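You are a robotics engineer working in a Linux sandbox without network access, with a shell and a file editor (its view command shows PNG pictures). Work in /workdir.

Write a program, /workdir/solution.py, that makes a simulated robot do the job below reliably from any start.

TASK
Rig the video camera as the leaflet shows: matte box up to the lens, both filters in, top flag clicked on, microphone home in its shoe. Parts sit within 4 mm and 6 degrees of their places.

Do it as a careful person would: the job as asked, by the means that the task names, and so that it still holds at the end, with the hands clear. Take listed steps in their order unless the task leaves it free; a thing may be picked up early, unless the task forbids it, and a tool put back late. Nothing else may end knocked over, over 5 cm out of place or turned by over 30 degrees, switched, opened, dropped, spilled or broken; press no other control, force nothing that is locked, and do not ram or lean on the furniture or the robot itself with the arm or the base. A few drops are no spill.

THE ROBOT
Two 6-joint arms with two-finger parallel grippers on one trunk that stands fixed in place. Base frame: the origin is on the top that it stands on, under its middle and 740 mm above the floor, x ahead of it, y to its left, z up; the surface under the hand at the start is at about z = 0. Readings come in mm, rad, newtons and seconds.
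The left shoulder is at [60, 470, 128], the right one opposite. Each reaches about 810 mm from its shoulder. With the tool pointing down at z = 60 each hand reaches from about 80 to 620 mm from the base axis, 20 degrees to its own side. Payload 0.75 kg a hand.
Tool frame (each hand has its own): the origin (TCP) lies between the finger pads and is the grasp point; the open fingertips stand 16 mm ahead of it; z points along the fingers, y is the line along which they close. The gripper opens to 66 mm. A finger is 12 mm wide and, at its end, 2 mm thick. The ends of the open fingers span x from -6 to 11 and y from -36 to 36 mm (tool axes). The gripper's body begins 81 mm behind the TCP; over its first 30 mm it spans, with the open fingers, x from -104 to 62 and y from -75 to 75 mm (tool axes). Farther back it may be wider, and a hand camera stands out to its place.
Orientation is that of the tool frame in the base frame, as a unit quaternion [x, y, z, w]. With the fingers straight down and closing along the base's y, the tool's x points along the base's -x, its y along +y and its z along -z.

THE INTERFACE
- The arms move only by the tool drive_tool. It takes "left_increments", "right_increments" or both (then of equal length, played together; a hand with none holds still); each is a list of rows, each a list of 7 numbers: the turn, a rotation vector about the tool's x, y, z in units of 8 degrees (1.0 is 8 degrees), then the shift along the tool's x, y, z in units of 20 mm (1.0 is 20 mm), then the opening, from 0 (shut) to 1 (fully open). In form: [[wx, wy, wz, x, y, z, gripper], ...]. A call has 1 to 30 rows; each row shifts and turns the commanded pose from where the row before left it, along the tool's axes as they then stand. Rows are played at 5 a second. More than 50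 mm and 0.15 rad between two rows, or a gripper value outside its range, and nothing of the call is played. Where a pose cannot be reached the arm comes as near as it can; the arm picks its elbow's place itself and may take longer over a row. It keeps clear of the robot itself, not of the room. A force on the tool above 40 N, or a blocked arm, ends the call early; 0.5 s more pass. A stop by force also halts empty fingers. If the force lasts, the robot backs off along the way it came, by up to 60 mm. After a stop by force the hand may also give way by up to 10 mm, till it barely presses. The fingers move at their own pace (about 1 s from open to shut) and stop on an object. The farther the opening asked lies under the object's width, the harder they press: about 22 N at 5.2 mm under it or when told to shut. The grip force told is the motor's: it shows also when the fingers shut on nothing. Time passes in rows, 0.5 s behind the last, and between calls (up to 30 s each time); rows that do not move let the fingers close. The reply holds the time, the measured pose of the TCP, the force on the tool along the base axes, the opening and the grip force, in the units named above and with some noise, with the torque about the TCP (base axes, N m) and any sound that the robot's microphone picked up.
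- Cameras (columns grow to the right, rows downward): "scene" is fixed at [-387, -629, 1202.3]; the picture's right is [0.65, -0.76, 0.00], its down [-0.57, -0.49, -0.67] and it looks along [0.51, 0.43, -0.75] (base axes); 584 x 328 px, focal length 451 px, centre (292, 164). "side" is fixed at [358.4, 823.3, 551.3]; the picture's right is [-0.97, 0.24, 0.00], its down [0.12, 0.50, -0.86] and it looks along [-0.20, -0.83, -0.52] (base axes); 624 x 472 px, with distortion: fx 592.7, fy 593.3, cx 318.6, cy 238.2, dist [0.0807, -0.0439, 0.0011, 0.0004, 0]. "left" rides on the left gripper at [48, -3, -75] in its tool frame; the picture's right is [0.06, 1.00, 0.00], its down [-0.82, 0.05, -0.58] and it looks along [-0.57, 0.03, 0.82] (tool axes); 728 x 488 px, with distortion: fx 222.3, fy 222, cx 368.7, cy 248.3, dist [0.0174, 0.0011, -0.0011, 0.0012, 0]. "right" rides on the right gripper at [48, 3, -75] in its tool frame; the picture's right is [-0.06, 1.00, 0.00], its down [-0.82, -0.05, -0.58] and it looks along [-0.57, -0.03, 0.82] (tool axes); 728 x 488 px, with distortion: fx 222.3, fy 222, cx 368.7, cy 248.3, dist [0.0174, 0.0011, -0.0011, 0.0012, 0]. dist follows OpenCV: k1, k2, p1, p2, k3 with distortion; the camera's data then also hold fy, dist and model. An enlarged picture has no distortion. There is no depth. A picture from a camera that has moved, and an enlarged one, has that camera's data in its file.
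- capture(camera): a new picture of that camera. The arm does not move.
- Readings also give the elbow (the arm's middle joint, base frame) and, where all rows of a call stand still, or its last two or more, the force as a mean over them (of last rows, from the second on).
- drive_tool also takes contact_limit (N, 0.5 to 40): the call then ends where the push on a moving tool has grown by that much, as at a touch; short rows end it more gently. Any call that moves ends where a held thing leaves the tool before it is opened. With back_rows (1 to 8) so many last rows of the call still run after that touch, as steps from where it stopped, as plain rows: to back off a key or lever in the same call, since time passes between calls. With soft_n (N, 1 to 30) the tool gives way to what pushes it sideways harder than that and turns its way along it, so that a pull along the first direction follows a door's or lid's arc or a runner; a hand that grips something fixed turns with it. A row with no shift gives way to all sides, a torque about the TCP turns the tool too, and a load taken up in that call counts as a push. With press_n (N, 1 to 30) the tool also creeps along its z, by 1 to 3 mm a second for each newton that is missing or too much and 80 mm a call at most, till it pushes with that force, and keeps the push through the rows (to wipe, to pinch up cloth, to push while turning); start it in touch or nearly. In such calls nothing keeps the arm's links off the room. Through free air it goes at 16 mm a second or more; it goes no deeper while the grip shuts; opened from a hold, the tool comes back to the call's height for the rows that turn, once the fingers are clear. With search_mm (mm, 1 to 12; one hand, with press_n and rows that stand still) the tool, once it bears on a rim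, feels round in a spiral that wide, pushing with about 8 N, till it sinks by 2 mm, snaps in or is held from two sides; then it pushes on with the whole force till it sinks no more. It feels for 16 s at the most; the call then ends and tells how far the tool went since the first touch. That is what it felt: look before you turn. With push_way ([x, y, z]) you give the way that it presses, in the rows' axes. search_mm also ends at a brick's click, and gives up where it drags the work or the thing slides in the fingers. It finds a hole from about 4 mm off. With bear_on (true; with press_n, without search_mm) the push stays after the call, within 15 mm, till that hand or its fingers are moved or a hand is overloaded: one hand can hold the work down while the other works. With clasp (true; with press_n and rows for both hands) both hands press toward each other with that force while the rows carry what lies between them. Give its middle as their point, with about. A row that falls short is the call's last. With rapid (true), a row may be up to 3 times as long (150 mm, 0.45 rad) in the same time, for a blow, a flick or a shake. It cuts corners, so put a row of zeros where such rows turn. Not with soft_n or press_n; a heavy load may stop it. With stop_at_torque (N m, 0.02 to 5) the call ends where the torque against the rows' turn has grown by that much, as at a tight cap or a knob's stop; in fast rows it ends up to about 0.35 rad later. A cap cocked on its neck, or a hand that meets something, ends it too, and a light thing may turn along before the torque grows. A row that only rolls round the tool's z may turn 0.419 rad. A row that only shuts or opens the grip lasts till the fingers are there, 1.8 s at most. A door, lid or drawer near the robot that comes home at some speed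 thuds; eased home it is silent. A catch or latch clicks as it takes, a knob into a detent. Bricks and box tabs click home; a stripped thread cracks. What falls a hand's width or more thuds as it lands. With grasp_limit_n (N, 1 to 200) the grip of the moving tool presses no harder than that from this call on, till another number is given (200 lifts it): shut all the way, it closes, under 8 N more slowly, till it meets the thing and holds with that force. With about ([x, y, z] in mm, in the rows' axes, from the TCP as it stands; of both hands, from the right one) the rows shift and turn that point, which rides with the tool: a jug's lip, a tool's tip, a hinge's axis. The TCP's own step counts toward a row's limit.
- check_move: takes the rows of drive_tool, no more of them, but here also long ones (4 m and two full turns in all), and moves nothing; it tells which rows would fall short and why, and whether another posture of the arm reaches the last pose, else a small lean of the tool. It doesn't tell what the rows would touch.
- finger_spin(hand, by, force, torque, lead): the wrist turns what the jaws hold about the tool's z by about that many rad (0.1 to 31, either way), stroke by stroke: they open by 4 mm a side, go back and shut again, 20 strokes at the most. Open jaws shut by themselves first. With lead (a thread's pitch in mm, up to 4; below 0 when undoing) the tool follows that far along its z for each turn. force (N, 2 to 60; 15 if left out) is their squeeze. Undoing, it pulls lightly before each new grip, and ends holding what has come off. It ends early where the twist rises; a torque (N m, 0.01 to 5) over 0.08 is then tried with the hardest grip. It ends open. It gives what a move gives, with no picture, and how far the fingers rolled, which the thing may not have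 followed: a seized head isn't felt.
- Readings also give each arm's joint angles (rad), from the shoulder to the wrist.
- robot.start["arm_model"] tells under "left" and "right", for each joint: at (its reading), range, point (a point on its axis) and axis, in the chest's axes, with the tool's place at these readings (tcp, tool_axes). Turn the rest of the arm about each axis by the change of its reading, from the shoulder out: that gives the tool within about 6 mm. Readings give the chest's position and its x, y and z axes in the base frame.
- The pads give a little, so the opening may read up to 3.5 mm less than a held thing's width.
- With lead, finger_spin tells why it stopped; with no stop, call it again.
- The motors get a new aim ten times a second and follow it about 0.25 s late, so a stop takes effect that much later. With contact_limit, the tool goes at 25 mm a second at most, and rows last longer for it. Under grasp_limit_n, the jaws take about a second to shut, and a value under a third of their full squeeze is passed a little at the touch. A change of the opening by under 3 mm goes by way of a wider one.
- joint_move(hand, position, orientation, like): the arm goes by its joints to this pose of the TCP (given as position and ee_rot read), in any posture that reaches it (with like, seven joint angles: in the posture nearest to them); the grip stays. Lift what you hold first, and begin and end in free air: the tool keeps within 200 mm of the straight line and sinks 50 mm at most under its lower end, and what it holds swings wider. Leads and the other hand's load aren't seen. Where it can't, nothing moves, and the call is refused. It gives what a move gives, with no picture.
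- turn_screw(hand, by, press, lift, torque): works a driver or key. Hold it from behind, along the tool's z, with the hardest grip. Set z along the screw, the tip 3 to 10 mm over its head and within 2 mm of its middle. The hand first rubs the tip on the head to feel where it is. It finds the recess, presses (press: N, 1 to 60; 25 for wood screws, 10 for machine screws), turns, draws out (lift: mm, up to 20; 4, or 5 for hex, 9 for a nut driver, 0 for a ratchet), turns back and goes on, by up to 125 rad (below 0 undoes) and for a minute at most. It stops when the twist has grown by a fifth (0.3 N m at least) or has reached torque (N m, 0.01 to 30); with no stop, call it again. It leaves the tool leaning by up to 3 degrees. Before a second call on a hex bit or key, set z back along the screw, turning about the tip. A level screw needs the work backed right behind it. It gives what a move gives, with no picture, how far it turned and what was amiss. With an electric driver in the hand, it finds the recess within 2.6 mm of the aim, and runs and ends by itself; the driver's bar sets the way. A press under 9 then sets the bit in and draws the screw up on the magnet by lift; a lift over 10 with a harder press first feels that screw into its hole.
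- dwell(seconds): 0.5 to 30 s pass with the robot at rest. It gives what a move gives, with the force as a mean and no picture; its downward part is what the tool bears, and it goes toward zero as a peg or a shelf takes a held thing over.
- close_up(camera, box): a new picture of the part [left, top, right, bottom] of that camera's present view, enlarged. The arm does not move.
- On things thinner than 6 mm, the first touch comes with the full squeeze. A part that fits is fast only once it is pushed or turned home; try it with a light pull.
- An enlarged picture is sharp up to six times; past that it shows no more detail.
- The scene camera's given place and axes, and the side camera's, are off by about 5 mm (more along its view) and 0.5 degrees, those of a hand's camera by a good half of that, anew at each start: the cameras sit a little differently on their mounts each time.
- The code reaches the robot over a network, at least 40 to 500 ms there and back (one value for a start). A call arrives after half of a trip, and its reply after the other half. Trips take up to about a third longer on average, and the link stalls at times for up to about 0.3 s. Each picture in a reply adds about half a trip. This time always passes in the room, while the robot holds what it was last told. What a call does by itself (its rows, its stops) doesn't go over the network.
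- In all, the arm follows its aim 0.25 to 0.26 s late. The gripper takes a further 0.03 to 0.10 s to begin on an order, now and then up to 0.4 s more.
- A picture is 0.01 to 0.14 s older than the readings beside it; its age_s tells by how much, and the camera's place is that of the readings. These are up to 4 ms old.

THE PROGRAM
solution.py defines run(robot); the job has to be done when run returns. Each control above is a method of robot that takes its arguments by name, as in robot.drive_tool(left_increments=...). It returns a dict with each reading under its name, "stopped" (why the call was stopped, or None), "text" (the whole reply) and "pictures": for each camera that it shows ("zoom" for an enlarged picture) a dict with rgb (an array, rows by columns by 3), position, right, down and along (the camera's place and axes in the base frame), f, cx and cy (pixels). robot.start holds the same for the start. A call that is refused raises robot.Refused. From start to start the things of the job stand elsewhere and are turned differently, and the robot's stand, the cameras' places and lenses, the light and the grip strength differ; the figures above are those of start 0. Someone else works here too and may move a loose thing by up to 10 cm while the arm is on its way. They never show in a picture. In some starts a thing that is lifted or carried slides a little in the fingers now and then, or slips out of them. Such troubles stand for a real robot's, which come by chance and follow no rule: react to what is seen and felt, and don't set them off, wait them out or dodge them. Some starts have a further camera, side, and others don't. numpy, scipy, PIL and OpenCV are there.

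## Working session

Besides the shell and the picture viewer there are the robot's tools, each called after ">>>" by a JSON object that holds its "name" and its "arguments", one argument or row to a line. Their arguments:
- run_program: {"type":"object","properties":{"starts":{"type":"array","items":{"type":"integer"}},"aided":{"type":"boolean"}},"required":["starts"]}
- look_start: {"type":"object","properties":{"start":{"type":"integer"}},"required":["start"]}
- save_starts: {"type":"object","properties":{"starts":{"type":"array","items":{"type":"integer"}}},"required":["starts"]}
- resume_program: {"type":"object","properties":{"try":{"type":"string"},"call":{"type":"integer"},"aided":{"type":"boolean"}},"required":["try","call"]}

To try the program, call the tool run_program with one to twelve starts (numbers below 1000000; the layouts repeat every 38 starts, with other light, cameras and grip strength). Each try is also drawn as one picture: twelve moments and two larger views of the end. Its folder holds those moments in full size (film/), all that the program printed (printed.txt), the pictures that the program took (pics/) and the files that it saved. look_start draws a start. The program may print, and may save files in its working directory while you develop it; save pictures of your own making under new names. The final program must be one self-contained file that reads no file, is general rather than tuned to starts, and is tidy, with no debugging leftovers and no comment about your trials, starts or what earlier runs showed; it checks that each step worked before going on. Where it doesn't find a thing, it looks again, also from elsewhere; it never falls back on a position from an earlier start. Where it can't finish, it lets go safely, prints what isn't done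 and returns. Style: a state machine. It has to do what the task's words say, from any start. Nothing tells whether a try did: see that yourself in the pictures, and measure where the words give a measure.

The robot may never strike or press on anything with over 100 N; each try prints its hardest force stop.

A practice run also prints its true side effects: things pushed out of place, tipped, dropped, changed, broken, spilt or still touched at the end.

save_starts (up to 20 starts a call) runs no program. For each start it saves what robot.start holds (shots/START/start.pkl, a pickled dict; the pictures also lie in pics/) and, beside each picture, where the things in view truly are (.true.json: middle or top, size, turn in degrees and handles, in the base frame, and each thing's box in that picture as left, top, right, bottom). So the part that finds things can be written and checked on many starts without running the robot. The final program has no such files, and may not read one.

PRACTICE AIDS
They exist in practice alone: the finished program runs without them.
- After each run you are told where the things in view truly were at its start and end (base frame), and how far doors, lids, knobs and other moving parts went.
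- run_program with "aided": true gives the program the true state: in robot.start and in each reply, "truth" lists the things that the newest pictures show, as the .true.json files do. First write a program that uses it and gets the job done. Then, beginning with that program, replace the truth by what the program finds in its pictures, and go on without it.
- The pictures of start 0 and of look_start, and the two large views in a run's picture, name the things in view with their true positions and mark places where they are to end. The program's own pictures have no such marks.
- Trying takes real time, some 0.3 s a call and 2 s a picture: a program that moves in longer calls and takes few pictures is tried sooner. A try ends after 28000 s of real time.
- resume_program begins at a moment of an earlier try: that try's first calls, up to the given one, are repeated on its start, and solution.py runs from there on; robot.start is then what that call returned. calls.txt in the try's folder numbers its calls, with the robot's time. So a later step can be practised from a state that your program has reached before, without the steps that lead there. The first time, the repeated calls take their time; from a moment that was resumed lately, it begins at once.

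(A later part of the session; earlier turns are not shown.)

View /workdir/view/a.png

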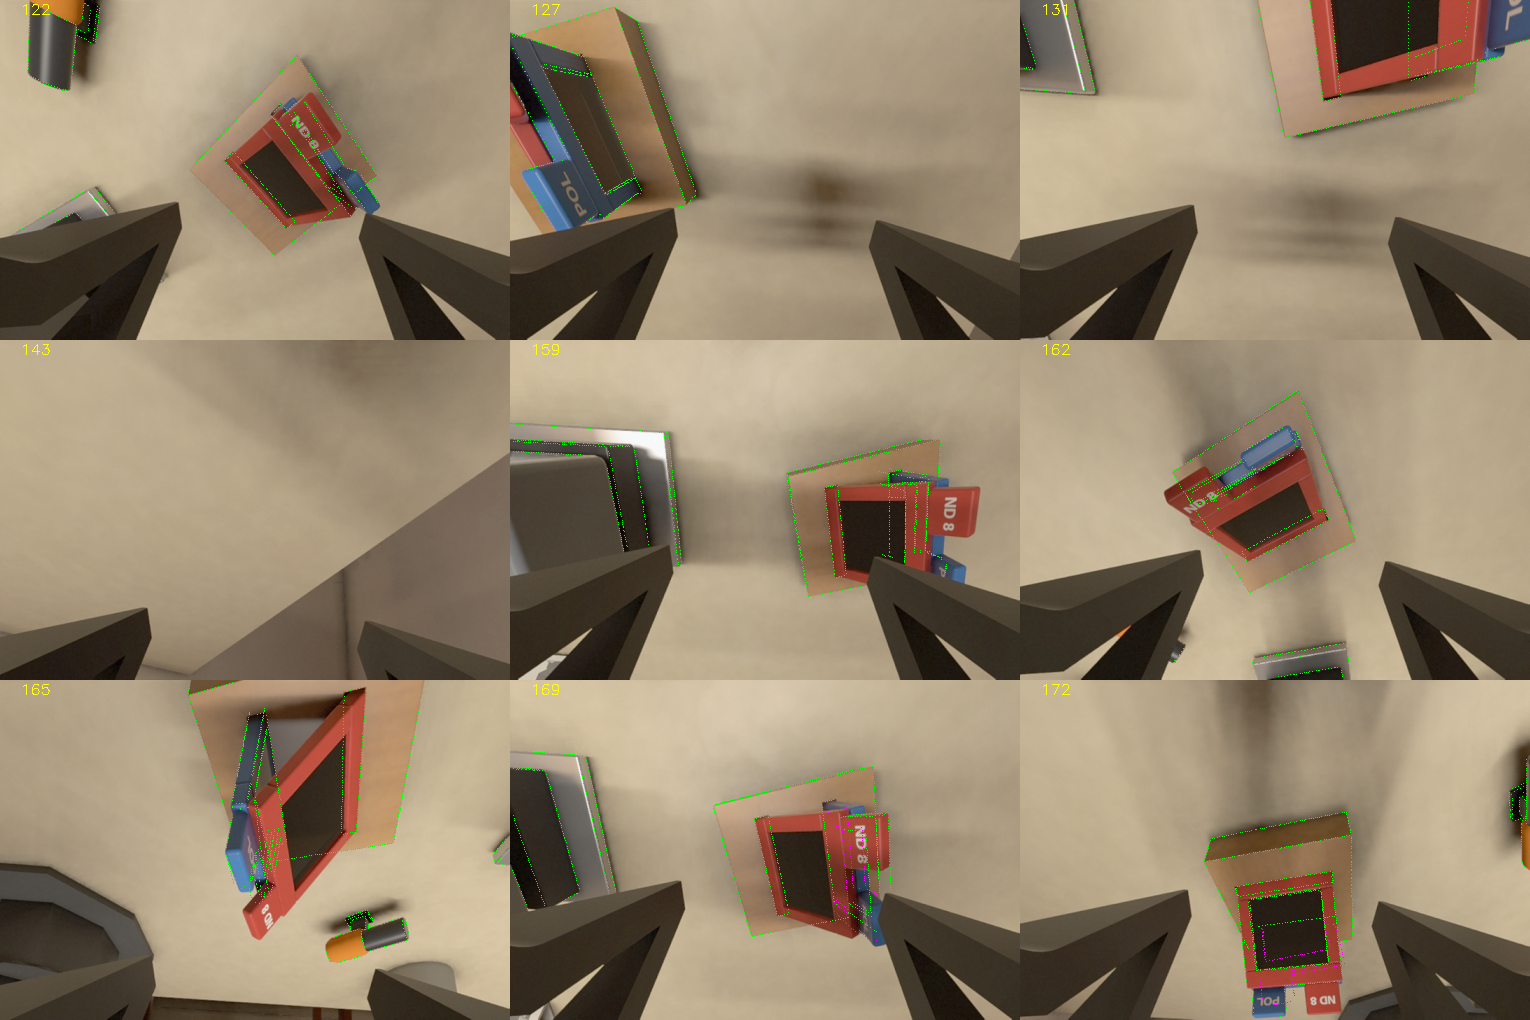

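```bash
cd /workdir; ls; wc -l src/*; cat tools/build.sh tools/bd.sh; diff -r src /tmp/src_029 && echo same
```

```text
__pycache__
exp
pics
runs
shots
solution.py
src
start0
tools
view
    97 src/a_geom.py
   170 src/b_shape.py
   147 src/c_models.py
   141 src/d_image.py
   171 src/e_arm.py
   278 src/f_world.py
   104 src/g_search.py
    90 src/g_vision.py
   106 src/h_plan.py
   294 src/j_hands.py
   185 src/k_find.py
   179 src/l_fit.py
   292 src/m_job.py
  2254 total
#!/bin/bash
# build.sh [dev files...]
cd /workdir; cat src/*.py "$@" > solution.py; python3 -m py_compile solution.py && wc -l solution.py
#!/bin/bash
/workdir/tools/build.sh exp/devwrap.py exp/job.py
same
```

```bash
cd /workdir; cat src/m_job.py
```

```text
# --------------------------------------------------------------------- job

class Job:
    """The state machine: each state does one step, checks it, and returns the next state or raises a Setback."""

    def __init__(self, robot):
        self.robot = robot
        self.arms = {hand: Arm(robot, hand) for hand in OTHER}
        self.world = World(self.arms)
        self.vision = Vision(robot, self.world)
        self.hands = Hands(self.world, self.vision)
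        self.finder = Finder(self.hands)
        self.name = self.work = self.origin = self.layover = None
        self.flag_fast = self.reviewed = False
        self.attempts, self.setbacks = dict.fromkeys(PARTS, 0), 0

    def run(self):
        state = self.survey
        while state:
            try:
                state = state()
            except (Setback, self.robot.Refused) as setback:
                print(f'{state.__name__}: {setback}')
                self.setbacks += 1
                state = self.report if state == self.give_up else self.recover if self.setbacks < 16 else self.give_up

    def mounted(self, name):
        return name in self.world.things() and self.world.parent[name] == PLACES[name][0]

    def seated(self, name, mm):
        miss = self.hands.miss(name)
        return self.mounted(name) and norm(miss[:3]) < mm and norm(miss[3:]) < 5 * DEG and (name != 'flag' or self.flag_fast)

    def holding(self):
        return self.work is not None and self.world.parent[self.work.name] == self.work.hand

    def eye_part(self):
        """Has the working hand's camera confirm the part where it lies; tells what it saw."""
        parent = self.world.parent[self.name]
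        return self.vision.look(self.work.hand, [parent, self.name] if parent in SHAPES else [self.name])

    def eye_load(self):
        if not self.work.gauge():
            raise Setback(f'the {TITLES[self.name]} is not held as it should be')

    def let_go(self, parent):
        """Opens the hand on a part that rests on `parent`, and draws back from it."""
        work = self.work
        work.arm.grip(min(work.grip.opening, work.grip.width + (6 if work.name == 'blue' else 10)))
        self.world.attach(work.name, parent)
        self.world.loosen(work.name, spread6(1.5, 1.5), shift(*SHAPES[work.name].middle))
        self.hands.glide(work.hand, backed(self.world.where(work.hand), 45), pace=6, free=False)
        work.arm.opening = Arm.FULL_GAP

    def put_down(self, parent, place):
        """Lowers the held part onto a place, given in the frame of what will bear it, and lets go."""
        work, world = self.work, self.world
        place = world.where(parent) @ place
        self.hands.goto(work.hand, world.joints_for(work.hand, shift(z=LIFT) @ place @ world.where(work.hand, work.name)))
        work.gauge()
        work.move(shift(z=-1) @ place @ world.where(work.hand, work.name))
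        self.let_go(parent)

    # States

    def survey(self):
        """Finds the rig, takes each arm's bearings from it, and finds the parts."""
        self.hands.park(*self.arms)
        if not self.finder.find(['leaflet', 'rig']) and 'rig' in self.world.lost:
            raise Setback('the video camera was not found')
        self.world.unsettle('rig', 2, 1)
        for hand in self.arms:
            if not self.finder.orient(hand):
                self.finder.lose('rig')
                raise Setback(f'the {hand} hand does not see the video camera')
            self.hands.park(hand)
        if self.work is None:
            self.world.bench = self.world.where('rig')[:2, 3] + BENCH
        self.finder.find(['red', 'blue', 'box', 'mic', 'flag'])
        for hand in self.arms:
            self.hands.park(hand)
            self.vision.look(hand, [name for name in self.world.things() if name != 'leaflet'])
        return self.choose

    def choose(self):
        """Picks the first part, in the leaflet's order, that is not in its place."""
        self.name = next((name for name in PARTS if not self.seated(name, 2.2 if self.attempts[name] < 3 else 3.5)), None)
        if self.name is None:
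            return self.report if self.reviewed else self.review
        self.attempts[self.name] += 1
        if self.attempts[self.name] > 9:
            return self.give_up
        if self.name == 'box' and self.mounted('flag'):
            self.name = 'flag'
        self.reviewed = False
        if not self.finder.find(['rig', self.name]):
            raise Setback(f'the {TITLES[self.name]} or the video camera was not found')
        if self.hands.engaged(self.name):
            self.world.attach(self.name, PLACES[self.name][0])
        return self.plan

    def plan(self):
        """Chooses a hand and a grip: to fit the part at once or, where none serves, to set it down better first."""
        self.hands.park(*self.arms)
        options = self.hands.options(self.name)
        chosen, self.layover = self.hands.choose_grip(self.name, options), None
        if chosen is None:
            chosen, self.layover = self.hands.choose_layover(self.name, options, PARTS[self.name].ups)
        self.work = Fitting(self.hands, self.name, *chosen)
        return self.approach

    def approach(self):
        """Brings the open fingers round the part, looking at it again at each step."""
        work, world = self.work, self.world
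        self.hands.failed_grips.append((work.hand, world.joints_for(work.hand, work.pick_up())))
        work.arm.opening = work.grip.opening
        self.hands.goto(work.hand, world.joints_for(work.hand, work.pick_up(STANDOFF)))
        for back, pace in ((22, 7), (0, 3)):
            if self.name not in self.eye_part() or self.hands.glide(work.hand, work.pick_up(back), pace=pace):
                return self.relocate
        if self.name not in self.eye_part() or norm((work.pick_up() - world.where(work.hand))[:3, 3]) > 7:
            return self.relocate
        self.hands.trim(work.hand, work.pick_up(), np.eye(4), spread6((1.2, 0.8, 1.2), 0.7))
        return self.grasp

    def relocate(self):
        """The part is not where it was, or the hand did not get to it: backs off and looks afresh."""
        hand, last = self.work.hand, self.world.where(self.name)
        self.hands.glide(hand, backed(self.world.where(hand), 40), pace=7, free=False)
        self.hands.goto(hand, Room(self.world, hand).raised(self.work.arm.q, 90, 50))
        seen = self.eye_part()
        if not seen:
            self.finder.lose(self.name)
        elif self.name not in seen:
            self.finder.drop(self.name, last)
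        if self.name not in self.finder.fallen:
            self.finder.spot(hand, [self.name])
        if not self.finder.find([self.name]):
            self.finder.drop(self.name, last)
        return self.choose

    def grasp(self):
        work, world, mounted = self.work, self.world, self.mounted(self.name)
        work.arm.grip(0)
        work.arm.clicked = False
        self.origin = world.parent[self.name], world.value[self.name]
        world.attach(self.name, work.hand)
        self.eye_load()
        self.hands.failed_grips.pop()
        self.finder.fallen.pop(self.name, None)
        return self.observe if mounted else self.lift

    def lift(self):
        """Raises the part till it is clear of what it stood on or in."""
        work = self.work
        for height, enough in ((LIFT, 8), (20, 0), (20, 0), (20, 0)):
            if Room(self.world, work.hand, alone=True).clearance(work.arm.q) < enough:
                work.move(shift(z=height) @ self.world.where(work.hand), pace=3)
                self.eye_load()
        return self.carry if self.layover is None else self.set_down

    def set_down(self):
        """Leaves a part that lay badly, or sits badly in the hand, on the table, to take it anew."""
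        work, ups = self.work, PARTS[self.name].ups
        if work.slipped():
            ups = ups + [unit(k * Z - work.hold()[:3, 2]) for k in (3, 1, 0)]
        self.hands.park(OTHER[work.hand])
        self.layover = self.hands.choose_layover(self.name, [work.as_held()], ups)[1]
        self.hands.failed_spots.append(self.layover[:3, 3])
        self.put_down(None, self.layover)
        self.hands.failed_spots.pop()
        self.finder.fallen[self.name] = self.layover
        return self.choose

    def carry(self):
        """Brings the part to its opening, with a halt on the way to see that it still sits well."""
        work, free = self.work, OTHER[self.work.hand]
        if not any(self.vision.look(camera, ['rig']) for camera in (free, *self.vision.fixed, work.hand)):
            self.finder.lose('rig')
        if not self.finder.find(['rig'], [free]):
            raise Setback('the video camera was not found')
        self.hands.park(free)
        for out in (36, 14, 14):
            if work.slipped() and not self.hands.choose_grip(self.name, [work.as_held()]):
                return self.set_down
            q = self.world.joints_for(work.hand, shift(z=out * (self.name == 'mic')) @ work.goal(-out))
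            if abs(q - work.arm.q) @ Arm.LEVER > 15 and (out < 20 or work.arm.leeway(q) > 0.1):
                self.hands.goto(work.hand, q)
                self.eye_load()
                work.look(work.hand)
        return self.observe

    def observe(self):
        work = self.work
        reserved = [self.world.joints_for(work.hand, work.goal(work.part.slide))]
        before = self.hands.home(self.name, work.part.slide + 4)
        self.hands.watch(OTHER[work.hand], (self.name, work.host), apply(before, work.part.nose),
                         work.part.across @ before[:3, :3].T, reserved)
        work.inspect()
        if not work.engaged():
            work.line_up()
        return self.insert

    def insert(self):
        work = self.work
        if work.nearly_home():
            return self.seat
        if work.balks > 14:
            raise Setback(f'the {TITLES[self.name]} does not go in')
        work.advance()
        return self.insert

    def seat(self):
        work = self.work
        for attempt in range(7):
            waiting = self.name == 'flag' and not self.flag_fast
            work.press(2 + attempt * (2.0 if waiting else 0.3))
            self.flag_fast |= self.name == 'flag' and work.arm.clicked
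            if work.shortfall() < 0.7 + 0.25 * attempt and (self.flag_fast or not waiting):
                break
        return self.release

    def release(self):
        self.let_go(self.work.host)
        self.work.inspect()
        return self.check_box

    def check_box(self):
        """Takes a close look at how the matte box meets the lens, since it slides at a touch."""
        world, hand = self.world, self.work.hand
        self.hands.park(OTHER[hand])
        spot = apply(world.where('rig'), LENS_FRONT)
        self.hands.watch(hand, ('box', 'rig'), spot, world.where('rig')[:3, :1].T)
        world.loosen('box', spread6((1.5, 0.3, 0.3), 0.4), shift(*SHAPES['box'].middle))
        for radius in (130, 70):
            self.vision.look(hand, ['rig', 'box'], spot + radius * directions(30))
            if self.hands.engaged('box'):
                self.hands.confine('box')
        return self.choose

    def review(self):
        """Sees that each part is still on the finished rig, and takes the hands away."""
        hands = self.work.hand, OTHER[self.work.hand]
        for name, part in PARTS.items():
            self.world.loosen(name, spread6(0.1 + 0.5 * abs(part.way), 0.2))
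        seen = self.vision.look(hands[0], ['rig', *PARTS])
        for hand in hands:
            for name in PARTS:
                spot = apply(self.world.where(name), SHAPES[name].middle)
                if name not in seen and self.hands.watch(hand, (name, 'rig'), spot, np.eye(3)):
                    seen += self.vision.look(hand, ['rig', *PARTS]) + self.vision.look(hand, [name])
            self.hands.park(hand)
        for name in reversed(PARTS):
            if name not in seen:
                self.finder.drop(name, self.world.where(name))
        self.reviewed = True
        return self.choose

    def recover(self):
        """After a setback: goes on with a part that is still held, else starts afresh."""
        work = self.work
        if self.holding() and work.held():
            known = work.gauge()
            if work.engaged() and not (known and work.back_out()):
                return self.release
            self.work = Fitting(self.hands, self.name, work.hand, work.grip)
            return self.lift if known else self.set_down
        if self.holding():
            self.let_go(None)
            self.finder.drop(self.name, self.world.where(self.name))
            self.finder.find([self.name])
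        elif self.name in self.finder.fallen and self.name in self.world.things():
            self.finder.drop(self.name, self.world.where(self.name))
        return self.survey

    def give_up(self):
        """Sets down what is held, where it has entered or where it came from, and takes the hands away."""
        work = self.work
        if self.holding() and work.held() and not work.engaged():
            self.put_down(*self.origin)
        elif self.holding():
            self.let_go(work.host if work.held() else None)
        self.hands.park(*self.arms)
        return self.report

    def report(self):
        undone = [TITLES[name] for name in PARTS if not self.seated(name, 4)]
        print('Not in place: ' + ', '.join(undone) if undone else 'The video camera is rigged.')


def run(robot):
    Job(robot).run()
```

```bash
cd /workdir; cat src/j_hands.py
```

```text
# ------------------------------------------------------------------- parts

PAD = np.array([3.5, 0, 12])
LIFT, STANDOFF = 40, 60

# The tool's pose on a part, the width between the pads, the opening to come with, and whether it serves for fitting.
Grip = collections.namedtuple('Grip', 'pose width opening fits')


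def grips(point, closing, width, opening, fits=True, step=4):
    """Grips with the pads at `point`, leaning every way about the line along which they close."""
    frames = [rot(lean * DEG * closing) @ np.c_[np.cross(Z, side * closing), side * closing, -Z]
              for lean in range(-180, 180, step) for side in (1, -1)]
    return [Grip(pose(R, point - R @ PAD), width, opening, fits) for R in frames]


def backed(T, mm):
    """A tool pose drawn back and up by so much."""
    return shift(*(mm * unit(Z - T[:3, 2]))) @ T


class Part:
    """How a part is held, which of its directions may be up when it is set down, and how it goes into its place.

    It slides along its axis `way` for `slide` mm, with the middle or a corner of its nose, `lead`, going first.
    It is canted by the rotation vector `cant` till, `bite` mm in, the whole nose has entered.
    """

    def __init__(self, holds, ups, way, slide, nose, bite, lead=0 * X, cant=0 * X):
        self.grips, self.ups = holds, ups
        self.way, self.slide, self.bite, self.cant = way, slide, bite, cant
        self.nose, self.lead = np.array(nose, float), nose + lead
        self.across = np.eye(3)[way == 0]


def filter_part(side):
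    """A filter is fitted by the edges of its tab; one that has fallen may also be pinched by its frame."""
    by_tab = [grip._replace(fits=grip.pose[2, 2] < -0.35) for grip in grips((0, 21 * side, 96.5), Y, 26, 42)]
    rims = [(21 * side, 96), (-20 * side, 75), (0, 6), *itertools.product((-32, 32), (10, 40, 70))]
    pinches = [grip for y, z in rims for grip in grips((0, y, z), X, 8, 24, False, 15)]
    return Part(by_tab + pinches, [Z, X, -X], -Z, 81, (0, 0, 0), 7, 37 * side * Y, -3 * side * DEG * X)


BOX_GRIPS = grips((0, 0, 134.5), X, 55.8, 66) + [
    grip for side in (-1, 1) for x, y, width in ((19, 44.5, 3), (-20, 35.5, 21))
    for grip in grips((x, y * side, 100), Y, width, width + 18, False, 10)]
FLAG_GRIPS = grips((-26.5, 0, 7.5), Y, 41.8, 58) + [
    grip for y in (-13, 0, 13) for grip in grips((-26.5, y, 10), X, 18, 32, False, 6)]
MIC_GRIPS = [grip._replace(pose=shift(z=30) @ turn(roll * DEG * X) @ grip.pose)
             for roll in range(-105, 106, 15) for grip in grips((-10, 0, -5), Y, 23.1, 42, step=6)]
PARTS = {'box': Part(BOX_GRIPS, [Z, Y, -Y], -X, 65.95, (-27.95, 0, 15.85), 6),
         'red': filter_part(-1),
         'blue': filter_part(1),
         'flag': Part(FLAG_GRIPS, [Z, X], -Z, 8.15, (-26.5, 0, 0), 3),
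         'mic': Part(MIC_GRIPS, [Z], X, 30, (17.9, 0, 1.7), 5)}


class Hands:
    """Motions of the two hands, guided by the estimate."""

    def __init__(self, world, vision):
        self.world, self.vision, self.arms = world, vision, world.arms
        self.failed_grips, self.failed_spots = [], []

    def goto(self, hand, q):
        stations = Room(self.world, hand).route(q)
        if stations is None:
            raise Setback(f'no free way for the {hand} arm')
        self.arms[hand].travel(stations)

    def lookout(self, hand, bearing=20, radius=200):
        """A high posture that looks down on the table, turned inward by the bearing; by default that of rest."""
        arm = self.arms[hand]
        inward = -bearing * DEG * np.sign(arm.shoulder[1])
        return arm.inverse(shift(*arm.shoulder) @ turn(inward * Z) @ pose(rot(np.pi * Y), (radius, 0, 130 + 0.2 * radius)))

    def park(self, *hands):
        for hand in hands:
            if abs(self.arms[hand].q - self.lookout(hand)).max() > 0.05:
                self.goto(hand, self.lookout(hand))

    def visit(self, room, postures):
        """Takes the first of the postures that an arm can reach with ample room; tells whether there was one."""
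        for q in postures:
            stations = room.route(q, thorough=False) if room.clearance(q) > 20 else None
            if stations is not None:
                room.arm.travel(stations)
                return True
        return False

    def stations(self, hand, poses):
        found, A = [], self.world.where(hand)
        for B in poses:
            step = offset(inv(A) @ B)
            n = int(max(norm(step[:3]) / 10, norm(step[3:]) / 0.08)) + 1
            found += [self.world.joints_for(hand, A @ nudge(step * k / n)) for k in range(1, n + 1)]
            A = B
        return np.clip(found, self.arms[hand].low - 0.1, self.arms[hand].high + 0.1)

    def glide(self, hand, *poses, **manner):
        """Moves the hand along straight lines through the poses."""
        return self.arms[hand].creep(self.stations(hand, poses), **manner)

    def trim(self, hand, goal, frame, tolerance):
        """Nudges the fewest joints till a frame that rides with the hand is within the tolerances of its goal."""
        arm = self.arms[hand]
        for _ in range(5):
            T, axes, points = self.world.hand_frames(hand, arm.q)
            miss = offset(inv(T @ frame) @ goal @ frame) / tolerance
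            if abs(miss).max() < 1:
                return
            J = adjoint(inv(T @ frame)) @ np.r_[np.cross(points, axes).T, axes.T] / tolerance[:, None]
            steps = [np.linalg.solve((J * used).T @ (J * used) + np.eye(6) / 0.03 ** 2, (J * used).T @ miss)
                     for used in corners(*[(0, 1)] * 6)[1:]]
            best = min(steps, key=lambda step: norm(miss - J @ step) ** 2 + 0.5 * np.count_nonzero(step))
            arm.creep([arm.q + best])

    def home(self, name, out=0.0):
        """A part's place on the rig, or so far short of it."""
        host, place = PLACES[name]
        return self.world.where(host) @ place @ shift(*(-out * PARTS[name].way))

    def miss(self, name):
        """How far a part's middle is from its place, in the axes of that place: a shift and a turn."""
        middle = shift(*SHAPES[name].middle)
        return offset(inv(self.home(name) @ middle) @ self.world.where(name) @ middle)

    def lead(self, name):
        """Where a part's leading point is, counted from its place."""
        return apply(inv(self.home(name)) @ self.world.where(name), PARTS[name].lead) - PARTS[name].lead

    def depth(self, name):
        """How far a part has gone in."""
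        return PARTS[name].slide + self.lead(name) @ PARTS[name].way

    def engaged(self, name):
        part, depth = PARTS[name], self.depth(name)
        return (1.5 < depth < part.slide + 5 and norm(part.across @ self.lead(name)) < 3.5 + 0.05 * depth
                and norm(self.miss(name)[3:]) < 0.3)

    def confine(self, name):
        """Takes in that a part which has entered its opening can only slide along it."""
        part, (host, place), depth = PARTS[name], PLACES[name], max(self.depth(name), 3)
        root = adjoint(shift(*part.nose - depth / 2 * part.way)) * spread6(0.7 + 50 * abs(part.way), 50 / depth)
        T = place @ shift(*(depth - part.slide) * part.way)
        self.world.correct(name, host, T, np.linalg.inv(root @ root.T))

    def gets_at(self, hand, grip, q):
        """Whether the open hand has room in that posture: its fingers barely, its body with some to spare."""
        room = Room(self.world, hand, grip.opening, padding=7, alone=True)
        return self.arms[hand].leeway(q) > 0 and room.clearance(q) > -2.5

    def roomy(self, hand, grip, T):
        """Whether an arm has ample room when it holds a part at that pose."""
        return Room(self.world, hand, grip.opening).clearance(self.world.joints_for(hand, T @ grip.pose)) > 15

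    def best_grip(self, name, options, there, before, ask=True):
        """Of these hands and grips, that with most room and least stretch for taking a part by `before` to `there`."""
        world, here, rough, rated = self.world, self.world.where(name), [], []
        held = world.root(name) in self.arms
        here, lifted = (before, before) if held else (here, shift(z=LIFT) @ here)
        for hand, grip in options:
            arm, poses = self.arms[hand], [T @ grip.pose for T in (here, there, lifted, before)]
            leans = np.arccos(np.clip([-T[2, 2] for T in poses], -1, 1))
            if leans.max() < 93 * DEG:
                qs = np.array([world.joints_for(hand, T) for T in poses])
                leeway, bends = min(arm.leeway(q) for q in qs), np.minimum(qs[:, 2] - arm.crook, 1.1)
                failures = sum(user == hand and abs(q - qs[0]).max() < 0.2 for user, q in self.failed_grips)
                ease = min(leeway, 0.25) + bends @ [0.2, 0, 0, 0.5] - 0.2 * leans.mean() - 0.3 * failures
                if leeway > 0:
                    rough.append((ease, hand, grip, qs))
        rough.sort(key=lambda entry: entry[0])
        while rough or rated:
            if rough and (not rated or rough[-1][0] > rated[-1][0]):
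                ease, hand, grip, qs = rough.pop()
                coming, leaving = (Room(world, hand, gap, alone=True) for gap in (grip.opening, grip.width + 6))
                standoff = world.joints_for(hand, backed(here @ grip.pose, STANDOFF))
                clear = min(coming.clearance(qs[0]), leaving.clearance(qs[1]), coming.clearance(standoff) - 10)
                if clear > -2.5 and self.gets_at(hand, grip, qs[0]):
                    rated.append((ease - 0.06 * max(7 - clear, 0), hand, grip, qs))
                    rated.sort(key=lambda entry: entry[0])
            else:
                _, hand, grip, qs = rated.pop()
                drawn_in = qs[0] + [0, 0, 0.02, 0, 0, 0]
                if held or not ask or self.arms[hand].allows(drawn_in, grip.opening):
                    return hand, grip
        return None

    def options(self, name):
        return list(itertools.product(self.arms, PARTS[name].grips))

    def choose_grip(self, name, options, ask=True):
        """That one of these hands and grips which best serves to fit the part, or None."""
        options = [(hand, grip) for hand, grip in options if grip.fits]
        return self.best_grip(name, options, self.home(name), self.home(name, PARTS[name].slide + 8), ask)

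    def serves(self, name, T):
        """Whether a part could be fitted from that pose."""
        before = self.world.state()
        self.world.put(name, T, np.zeros(6))
        chosen = self.choose_grip(name, self.options(name), ask=False)
        self.world.restore(before)
        return chosen is not None

    def layovers(self, name, ups):
        """Poses for a part at free places on the table, the handiest and those most like its final one first."""
        world, shape, home, found = self.world, SHAPES[name], self.home(name), []
        spots = corners(range(80, 521, 40), range(-480, 481, 40), [15])
        spots = spots[((spots[:, :2] > world.bench[0] + 130) & (spots[:, :2] < world.bench[1] - 150)).all(1)]
        others = [(SHAPES[thing], world.where(thing)) for thing in world.things() if thing != name]
        for other, T in [(TRUNK, np.eye(4))] + others:
            spots = spots[other.depth(apply(inv(T), spots)) < -shape.reach - 35]
        for spot in self.failed_spots:
            spots = spots[norm(spots - spot) > 60]
        radii = np.array([norm((spots - arm.shoulder)[:, :2]) for arm in self.arms.values()])
        for stretch in (*radii, radii.max(0)):
            bother = abs(stretch - 330) + 0.5 * norm(spots - home[:3, 3]) + 1000 * (radii.min(0) < 220)
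            order = np.argsort(bother)
            for k, up, yaw in itertools.product(order[distinct(spots[order], 70, 4)], ups, range(0, 360, 20)):
                T = turn(yaw * DEG * Z) @ shape.resting(up)
                T = shift(*(spots[k] - apply(T, shape.middle))[:2]) @ T
                found.append((3 * np.arccos(up[2]) + norm(rotvec(inv(home) @ T)) + 0.004 * bother[k], T))
        return [T for _, T in sorted(found, key=lambda entry: entry[0])]

    def choose_layover(self, name, options, ups):
        """A hand and grip, and a pose on the table in which to set a part down, if possible one to fit it from."""
        world, here = self.world, self.world.where(name)
        usable = [(hand, grip) for hand, grip in options if world.root(name) == hand
                  or (here @ grip.pose)[2, 2] < 0 and self.gets_at(hand, grip, world.joints_for(hand, here @ grip.pose))]
        usable, second_best = usable[::len(usable) // 60 | 1], None
        for T in self.layovers(name, ups):
            chosen = self.best_grip(name, usable, T, shift(z=LIFT) @ T)
            if not chosen or not self.roomy(*chosen, shift(z=LIFT) @ T):
                continue
            if self.serves(name, T):
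                return chosen, T
            if not second_best and norm(offset(inv(here) @ T) / spread6(60, 30)) > 1:
                second_best = chosen, T
        if not second_best:
            raise Setback(f'there is no way to grip the {TITLES[name]} and set it down better')
        return second_best

    def watch(self, hand, names, spot, axes, reserved=()):
        """Brings a free hand to where its camera best shows how two things meet at a spot, along the given axes.

        What the other hand's camera sees is taken into account, and its reserved postures are kept free.
        """
        world, other = self.world, OTHER[hand]
        scene = [(SHAPES[name], world.where(name), world.blockers(name, other, hand)) for name in names]

        def knowledge(C):
            ray = spot - C[:3, 3]
            focal = 5 * norm(ray)
            lens = Lens(focal, centre=300 - Lens(focal, centre=(0, 0)).project(apply(inv(C), spot)))
            covariance = np.outer(ray, ray) * 0.005 ** 2
            for shape, B, blockers in scene:
                sight = Sight(lens, shape, inv(C) @ B, seen_from(C, blockers), most=150, spacing=14)
                J = sight.across @ adjoint(inv(B) @ shift(*spot)) / sight.scale[:, None] / (0.4 + 0.002 * norm(ray))
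                information = J.T @ (J * sight.weight[:, None]) + np.diag(spread6(2, 0.4) ** -2)
                covariance += np.linalg.inv(information)[:3, :3] + np.eye(3) / (1 + len(sight))
            return np.linalg.inv(covariance)

        known = 0.3 * knowledge(world.where(eye_of(other)))
        room = Room(world, hand, reserved=reserved)
        for distances in ((140, 190, 250), (330, 420, 520)):
            views = [(np.trace(axes @ np.linalg.inv(known + knowledge(C)) @ axes.T), q)
                     for q, C in room.viewpoints(spot, distances)]
            if self.visit(room, [q for _, q in sorted(views, key=lambda view: view[0])]):
                return True
        return False

    def overlook(self, spot, radius, eyes):
        """Brings a hand to where its camera has a free view round a spot, unlike that from earlier eyes; tells which."""
        world = self.world
        around = spot + radius * directions(40) * [1, 1, 0.3]

        def fault(C, blockers):
            P = apply(inv(C), around)
            free = self.vision.lens[hand].inside(self.vision.lens[hand].project(P))
            for shape, B, grow in seen_from(C, blockers) + [(world.shape(hand), world.where(hand, eye_of(hand)), 1)]:
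                free &= shape.hit(inv(B)[:3, 3], apply(inv(B), P), grow) > 1
            ray = C[:3, 3] - spot
            alike = any(unit(ray) @ unit(eye - spot) > 0.87 for eye in eyes)
            return alike - free.mean() - 0.2 * unit(ray)[2] + 0.001 * norm(ray)

        for hand in sorted(self.arms, key=lambda hand: norm(spot - self.arms[hand].shoulder)):
            self.park(OTHER[hand])
            room, others = Room(world, hand), world.blockers(None, None, hand)
            views = sorted(room.viewpoints(spot, 1.5 * radius + np.array([130, 210, 300])), key=lambda view: fault(view[1], others))
            if self.visit(room, [q for q, _ in views]):
                return hand
        return None
```

```bash
cd /workdir; cat src/k_find.py
```

```text
# ----------------------------------------------------------------- finding

class Finder:
    """Finds things whose places are not known."""

    LOOKOUTS = ((20, 200), (65, 200), (-20, 200), (45, 360), (0, 340), (80, 320))

    def __init__(self, hands):
        self.hands, self.world, self.vision = hands, hands.world, hands.vision
        self.fallen, self.traced = {}, []

    def lose(self, name):
        """The thing, with all that it stands in or bears, is elsewhere on the table."""
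        self.world.lost.add(self.world.root(name))

    def drop(self, name, last):
        """The part has come loose at that pose, and may lie any way up."""
        self.world.put(name, last, spread6(80, 20))
        self.fallen[name] = last
        self.lose(name)

    def rests(self, name):
        """The likely ways for a thing to lie, and at what heights."""
        if name not in self.fallen:
            return [self.world.where(name, self.world.root(name))]
        levels = (0, 160) if self.fallen[name][2, 3] > 120 else (0,)
        return [shift(z=level) @ SHAPES[name].resting(up) for up in (Z, X, -X, Y, -Y, -Z) for level in levels]

    def lodgings(self, name):
        """The poses that a part can have in its opening, and in the stand."""
        part = PARTS[name]
        poses = [self.hands.home(name, out) for out in np.arange(0, part.slide - part.bite, 12)]
        if name in IN_STAND and 'stand' in self.world.things():
            poses += [self.world.where('stand') @ place for place in IN_STAND.values()]
        return poses

    def suppose(self, name, T):
        """Puts a thing, with all that it stands in or bears, at T, and leaves open what the table does not fix."""
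        world, root = self.world, self.world.root(name)
        B = T @ world.where(root, name)
        world.put(root, B, np.zeros(6))
        spread = spread6((80, 80, 40), 20) if root in self.fallen else spread6((80, 80, 0.4), (0.05, 0.05, 20))
        world.loosen(root, spread, pose(B[:3, :3].T, SHAPES[root].middle))
        world.lost.discard(root)

    def trials(self, search, poses, mm, degrees):
        """Fits of the thing, one near each of the poses."""
        fits = []
        for T in poses:
            self.suppose(search.name, T)
            ray = apply(inv(T), search.camera[:3, 3]) - search.shape.middle
            within = np.c_[np.diag(spread6(mm, degrees)), np.r_[0.01 * mm * ray, 0, 0, 0]]
            fits.append(self.world.fit(search.picture, search.eye, search.name, within=within))
            self.lose(search.name)
        return fits

    def explore(self, search, poses, most):
        """Fits near the first few of the poses that differ, and of the best of these turned back to front."""
        mm = 3 + 0.05 * search.shape.reach
        fits = sorted(self.trials(search, search.varied(poses, most), mm, 6), key=Fit.evidence)
        return fits + self.trials(search, [search.camera @ fit.T @ turn(np.pi * Z) for fit in fits[-1:]], mm, 6)

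    def accept(self, search, fit):
        self.suppose(search.name, search.camera @ fit.guess)
        self.world.absorb(fit, search.eye, search.name)

    def examine(self, camera, name, middle, table):
        """Enlarges a place and takes the thing to stand there if it clearly fits, and so does what goes with it."""
        world = self.world
        picture = self.vision.shoot(camera, middle + (SHAPES[name].reach + 35) * directions(30))
        if picture is None:
            return False
        search = Search(world, picture, eye_of(camera), name, table)
        company = [other for other in SHAPES if other != name and world.root(other) == world.root(name)]
        fits = self.explore(search, search.sweep(search.in_line(self.rests(name), middle)), 5)
        for fit in sorted(fits, key=Fit.evidence, reverse=True):
            if fit.quality > (0.62 if name in ('rig', 'box') else 0.7) and search.stain(fit.T, unseen=0.6)[0] > 0.5:
                before = world.state()
                self.accept(search, fit)
                others = [world.fit(picture, search.eye, other) for other in company]
                if fit.share + sum(other.share * np.clip(7 * (other.quality - 0.58), -1, 1) for other in others) > 0.5:
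                    return True
                world.restore(before)
                self.lose(name)
        return False

    def borne(self, name, T):
        """Whether a part at T would touch something, and go through nothing."""
        shape = SHAPES[name]
        gaps = [separation(shape, T, other, B, 20) for other, B, _ in self.world.blockers(name, None)]
        return -10 < min(apply(T, shape.points)[:, 2].min(), *gaps) < 9

    def hunches(self, search, point, known):
        """Fits of a fallen part near a place, the best first: by a search, and from poses that it is known to take."""
        name, shape = search.name, search.shape
        starts = search.in_line(self.rests(name), point) + [search.centred(upright(up), point) for up in directions(90)]
        found = self.explore(search, search.sweep(starts, 0.4), 10)
        known = [T for T in known if norm(apply(T, shape.middle) - point) < 100]
        fits = self.trials(search, known, 2.5, 2) + [fit for fit in found if self.borne(name, search.camera @ fit.T)]
        say('HUNCH', search.eye, name, point.round(), *['%.2f,%.2f,%.2f,n%d%s:%s' % (f.quality, search.tint(f.T), f.share, f.count, '' if f in fits else '!', judge(name, search.camera @ f.T)) for f in sorted(set(fits + found), key=Fit.evidence, reverse=True)[:5]])  # DEV
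        return sorted((fit for fit in fits if fit.quality > 0.58 and fit.count > 50 and search.tint(fit.T) > 0.55),
                      key=Fit.evidence, reverse=True)

    def trace(self, name, point):
        """Looks for a fallen part at a place, from close by and from one side after another, till two views agree."""
        world, shape, eyes, earlier = self.world, SHAPES[name], [], []
        if any(norm(point - other) < 50 for other in self.traced):
            return False
        self.traced.append(point)
        for _ in range(4):
            hand = self.hands.overlook(point, shape.reach, eyes)
            if hand is None:
                break
            table = Search(world, self.vision.shoot(hand), eye_of(hand), name).table
            picture = self.vision.shoot(hand, point + (shape.reach + 45) * directions(30))
            for other in world.things():
                world.unsettle(world.root(other), 0.7, 0.4)
                self.vision.match(picture, hand, other)
            search = Search(world, picture, eye_of(hand), name, table)
            fits = self.hunches(search, point, earlier + self.lodgings(name))
            if not fits:
                break
            best = search.camera @ fits[0].T
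            if fits[0].quality > 0.66 and any(norm(apply(T - best, shape.points)).max() < 9 for T in earlier):
                self.accept(search, fits[0])
                world.ground(name)
                return True
            earlier += search.varied([search.camera @ fit.T for fit in fits], 3)
            eyes.append(search.camera[:3, 3])
            point = apply(best, shape.middle)
        return False

    def spot(self, camera, names):
        """Looks for those of the things that are lost, beginning with one camera as it stands."""
        for name in names:
            if name in self.world.things():
                continue
            search = Search(self.world, self.vision.shoot(camera), eye_of(camera), name)
            poses = search.sweep(search.all_over(self.rests(name), self.world.bench))
            middles = np.array([apply(T, search.shape.middle) for T in poses])
            for point in middles[distinct(middles, 70, 2)]:
                if self.trace(name, point) if name in self.fallen else self.examine(camera, name, point, search.table):
                    break

    def orient(self, hand):
        """Has a hand's camera see the rig plainly, which tells how far that arm's readings are off; tells if it did."""
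        world, eye = self.world, eye_of(hand)
        spot = apply(world.where('rig'), SHAPES['rig'].middle)
        ahead, aside, _ = spot - world.arms[hand].shoulder
        for radius in (200, 330, 260):
            lookout = self.hands.lookout(hand, np.arctan2(abs(aside), ahead) / DEG, radius)
            if self.hands.visit(Room(world, hand), [lookout]):
                fit = world.fit(self.vision.shoot(hand, spot + 200 * directions(30)), eye, 'rig')
                if fit.fair() and fit.share > 0.4:
                    world.absorb(fit, eye, 'rig')
                    return True
                world.doubt(hand)
        return False

    def landing(self, name):
        """Where a part would be if it had fallen straight down."""
        last = apply(self.fallen[name], SHAPES[name].middle)
        path = np.linspace(last, last * [1, 1, 0], 30)
        solid = np.any([SHAPES[other].depth(apply(inv(self.world.where(other)), path)) > -10
                        for other in self.world.things()], 0) | (path[:, 2] < 25)
        return path[solid.argmax()]

    def find(self, names, hands=tuple(OTHER)):
        """Looks for lost things where they fell, with the fixed cameras, then with these hands from place to place."""
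        self.traced = []
        for name in set(names) & set(self.fallen) - set(self.world.things()):
            if not self.trace(name, self.landing(name)):
                for hand in hands:
                    self.spot(hand, [name])
                self.hands.park(*hands)
        for camera in self.vision.fixed:
            self.spot(camera, names)
        for lookout, hand in itertools.product(self.LOOKOUTS, hands):
            if set(names) <= set(self.world.things()):
                break
            if self.hands.visit(Room(self.world, hand), [self.hands.lookout(hand, *lookout)]):
                self.spot(hand, names)
        return set(names) <= set(self.world.things())
```

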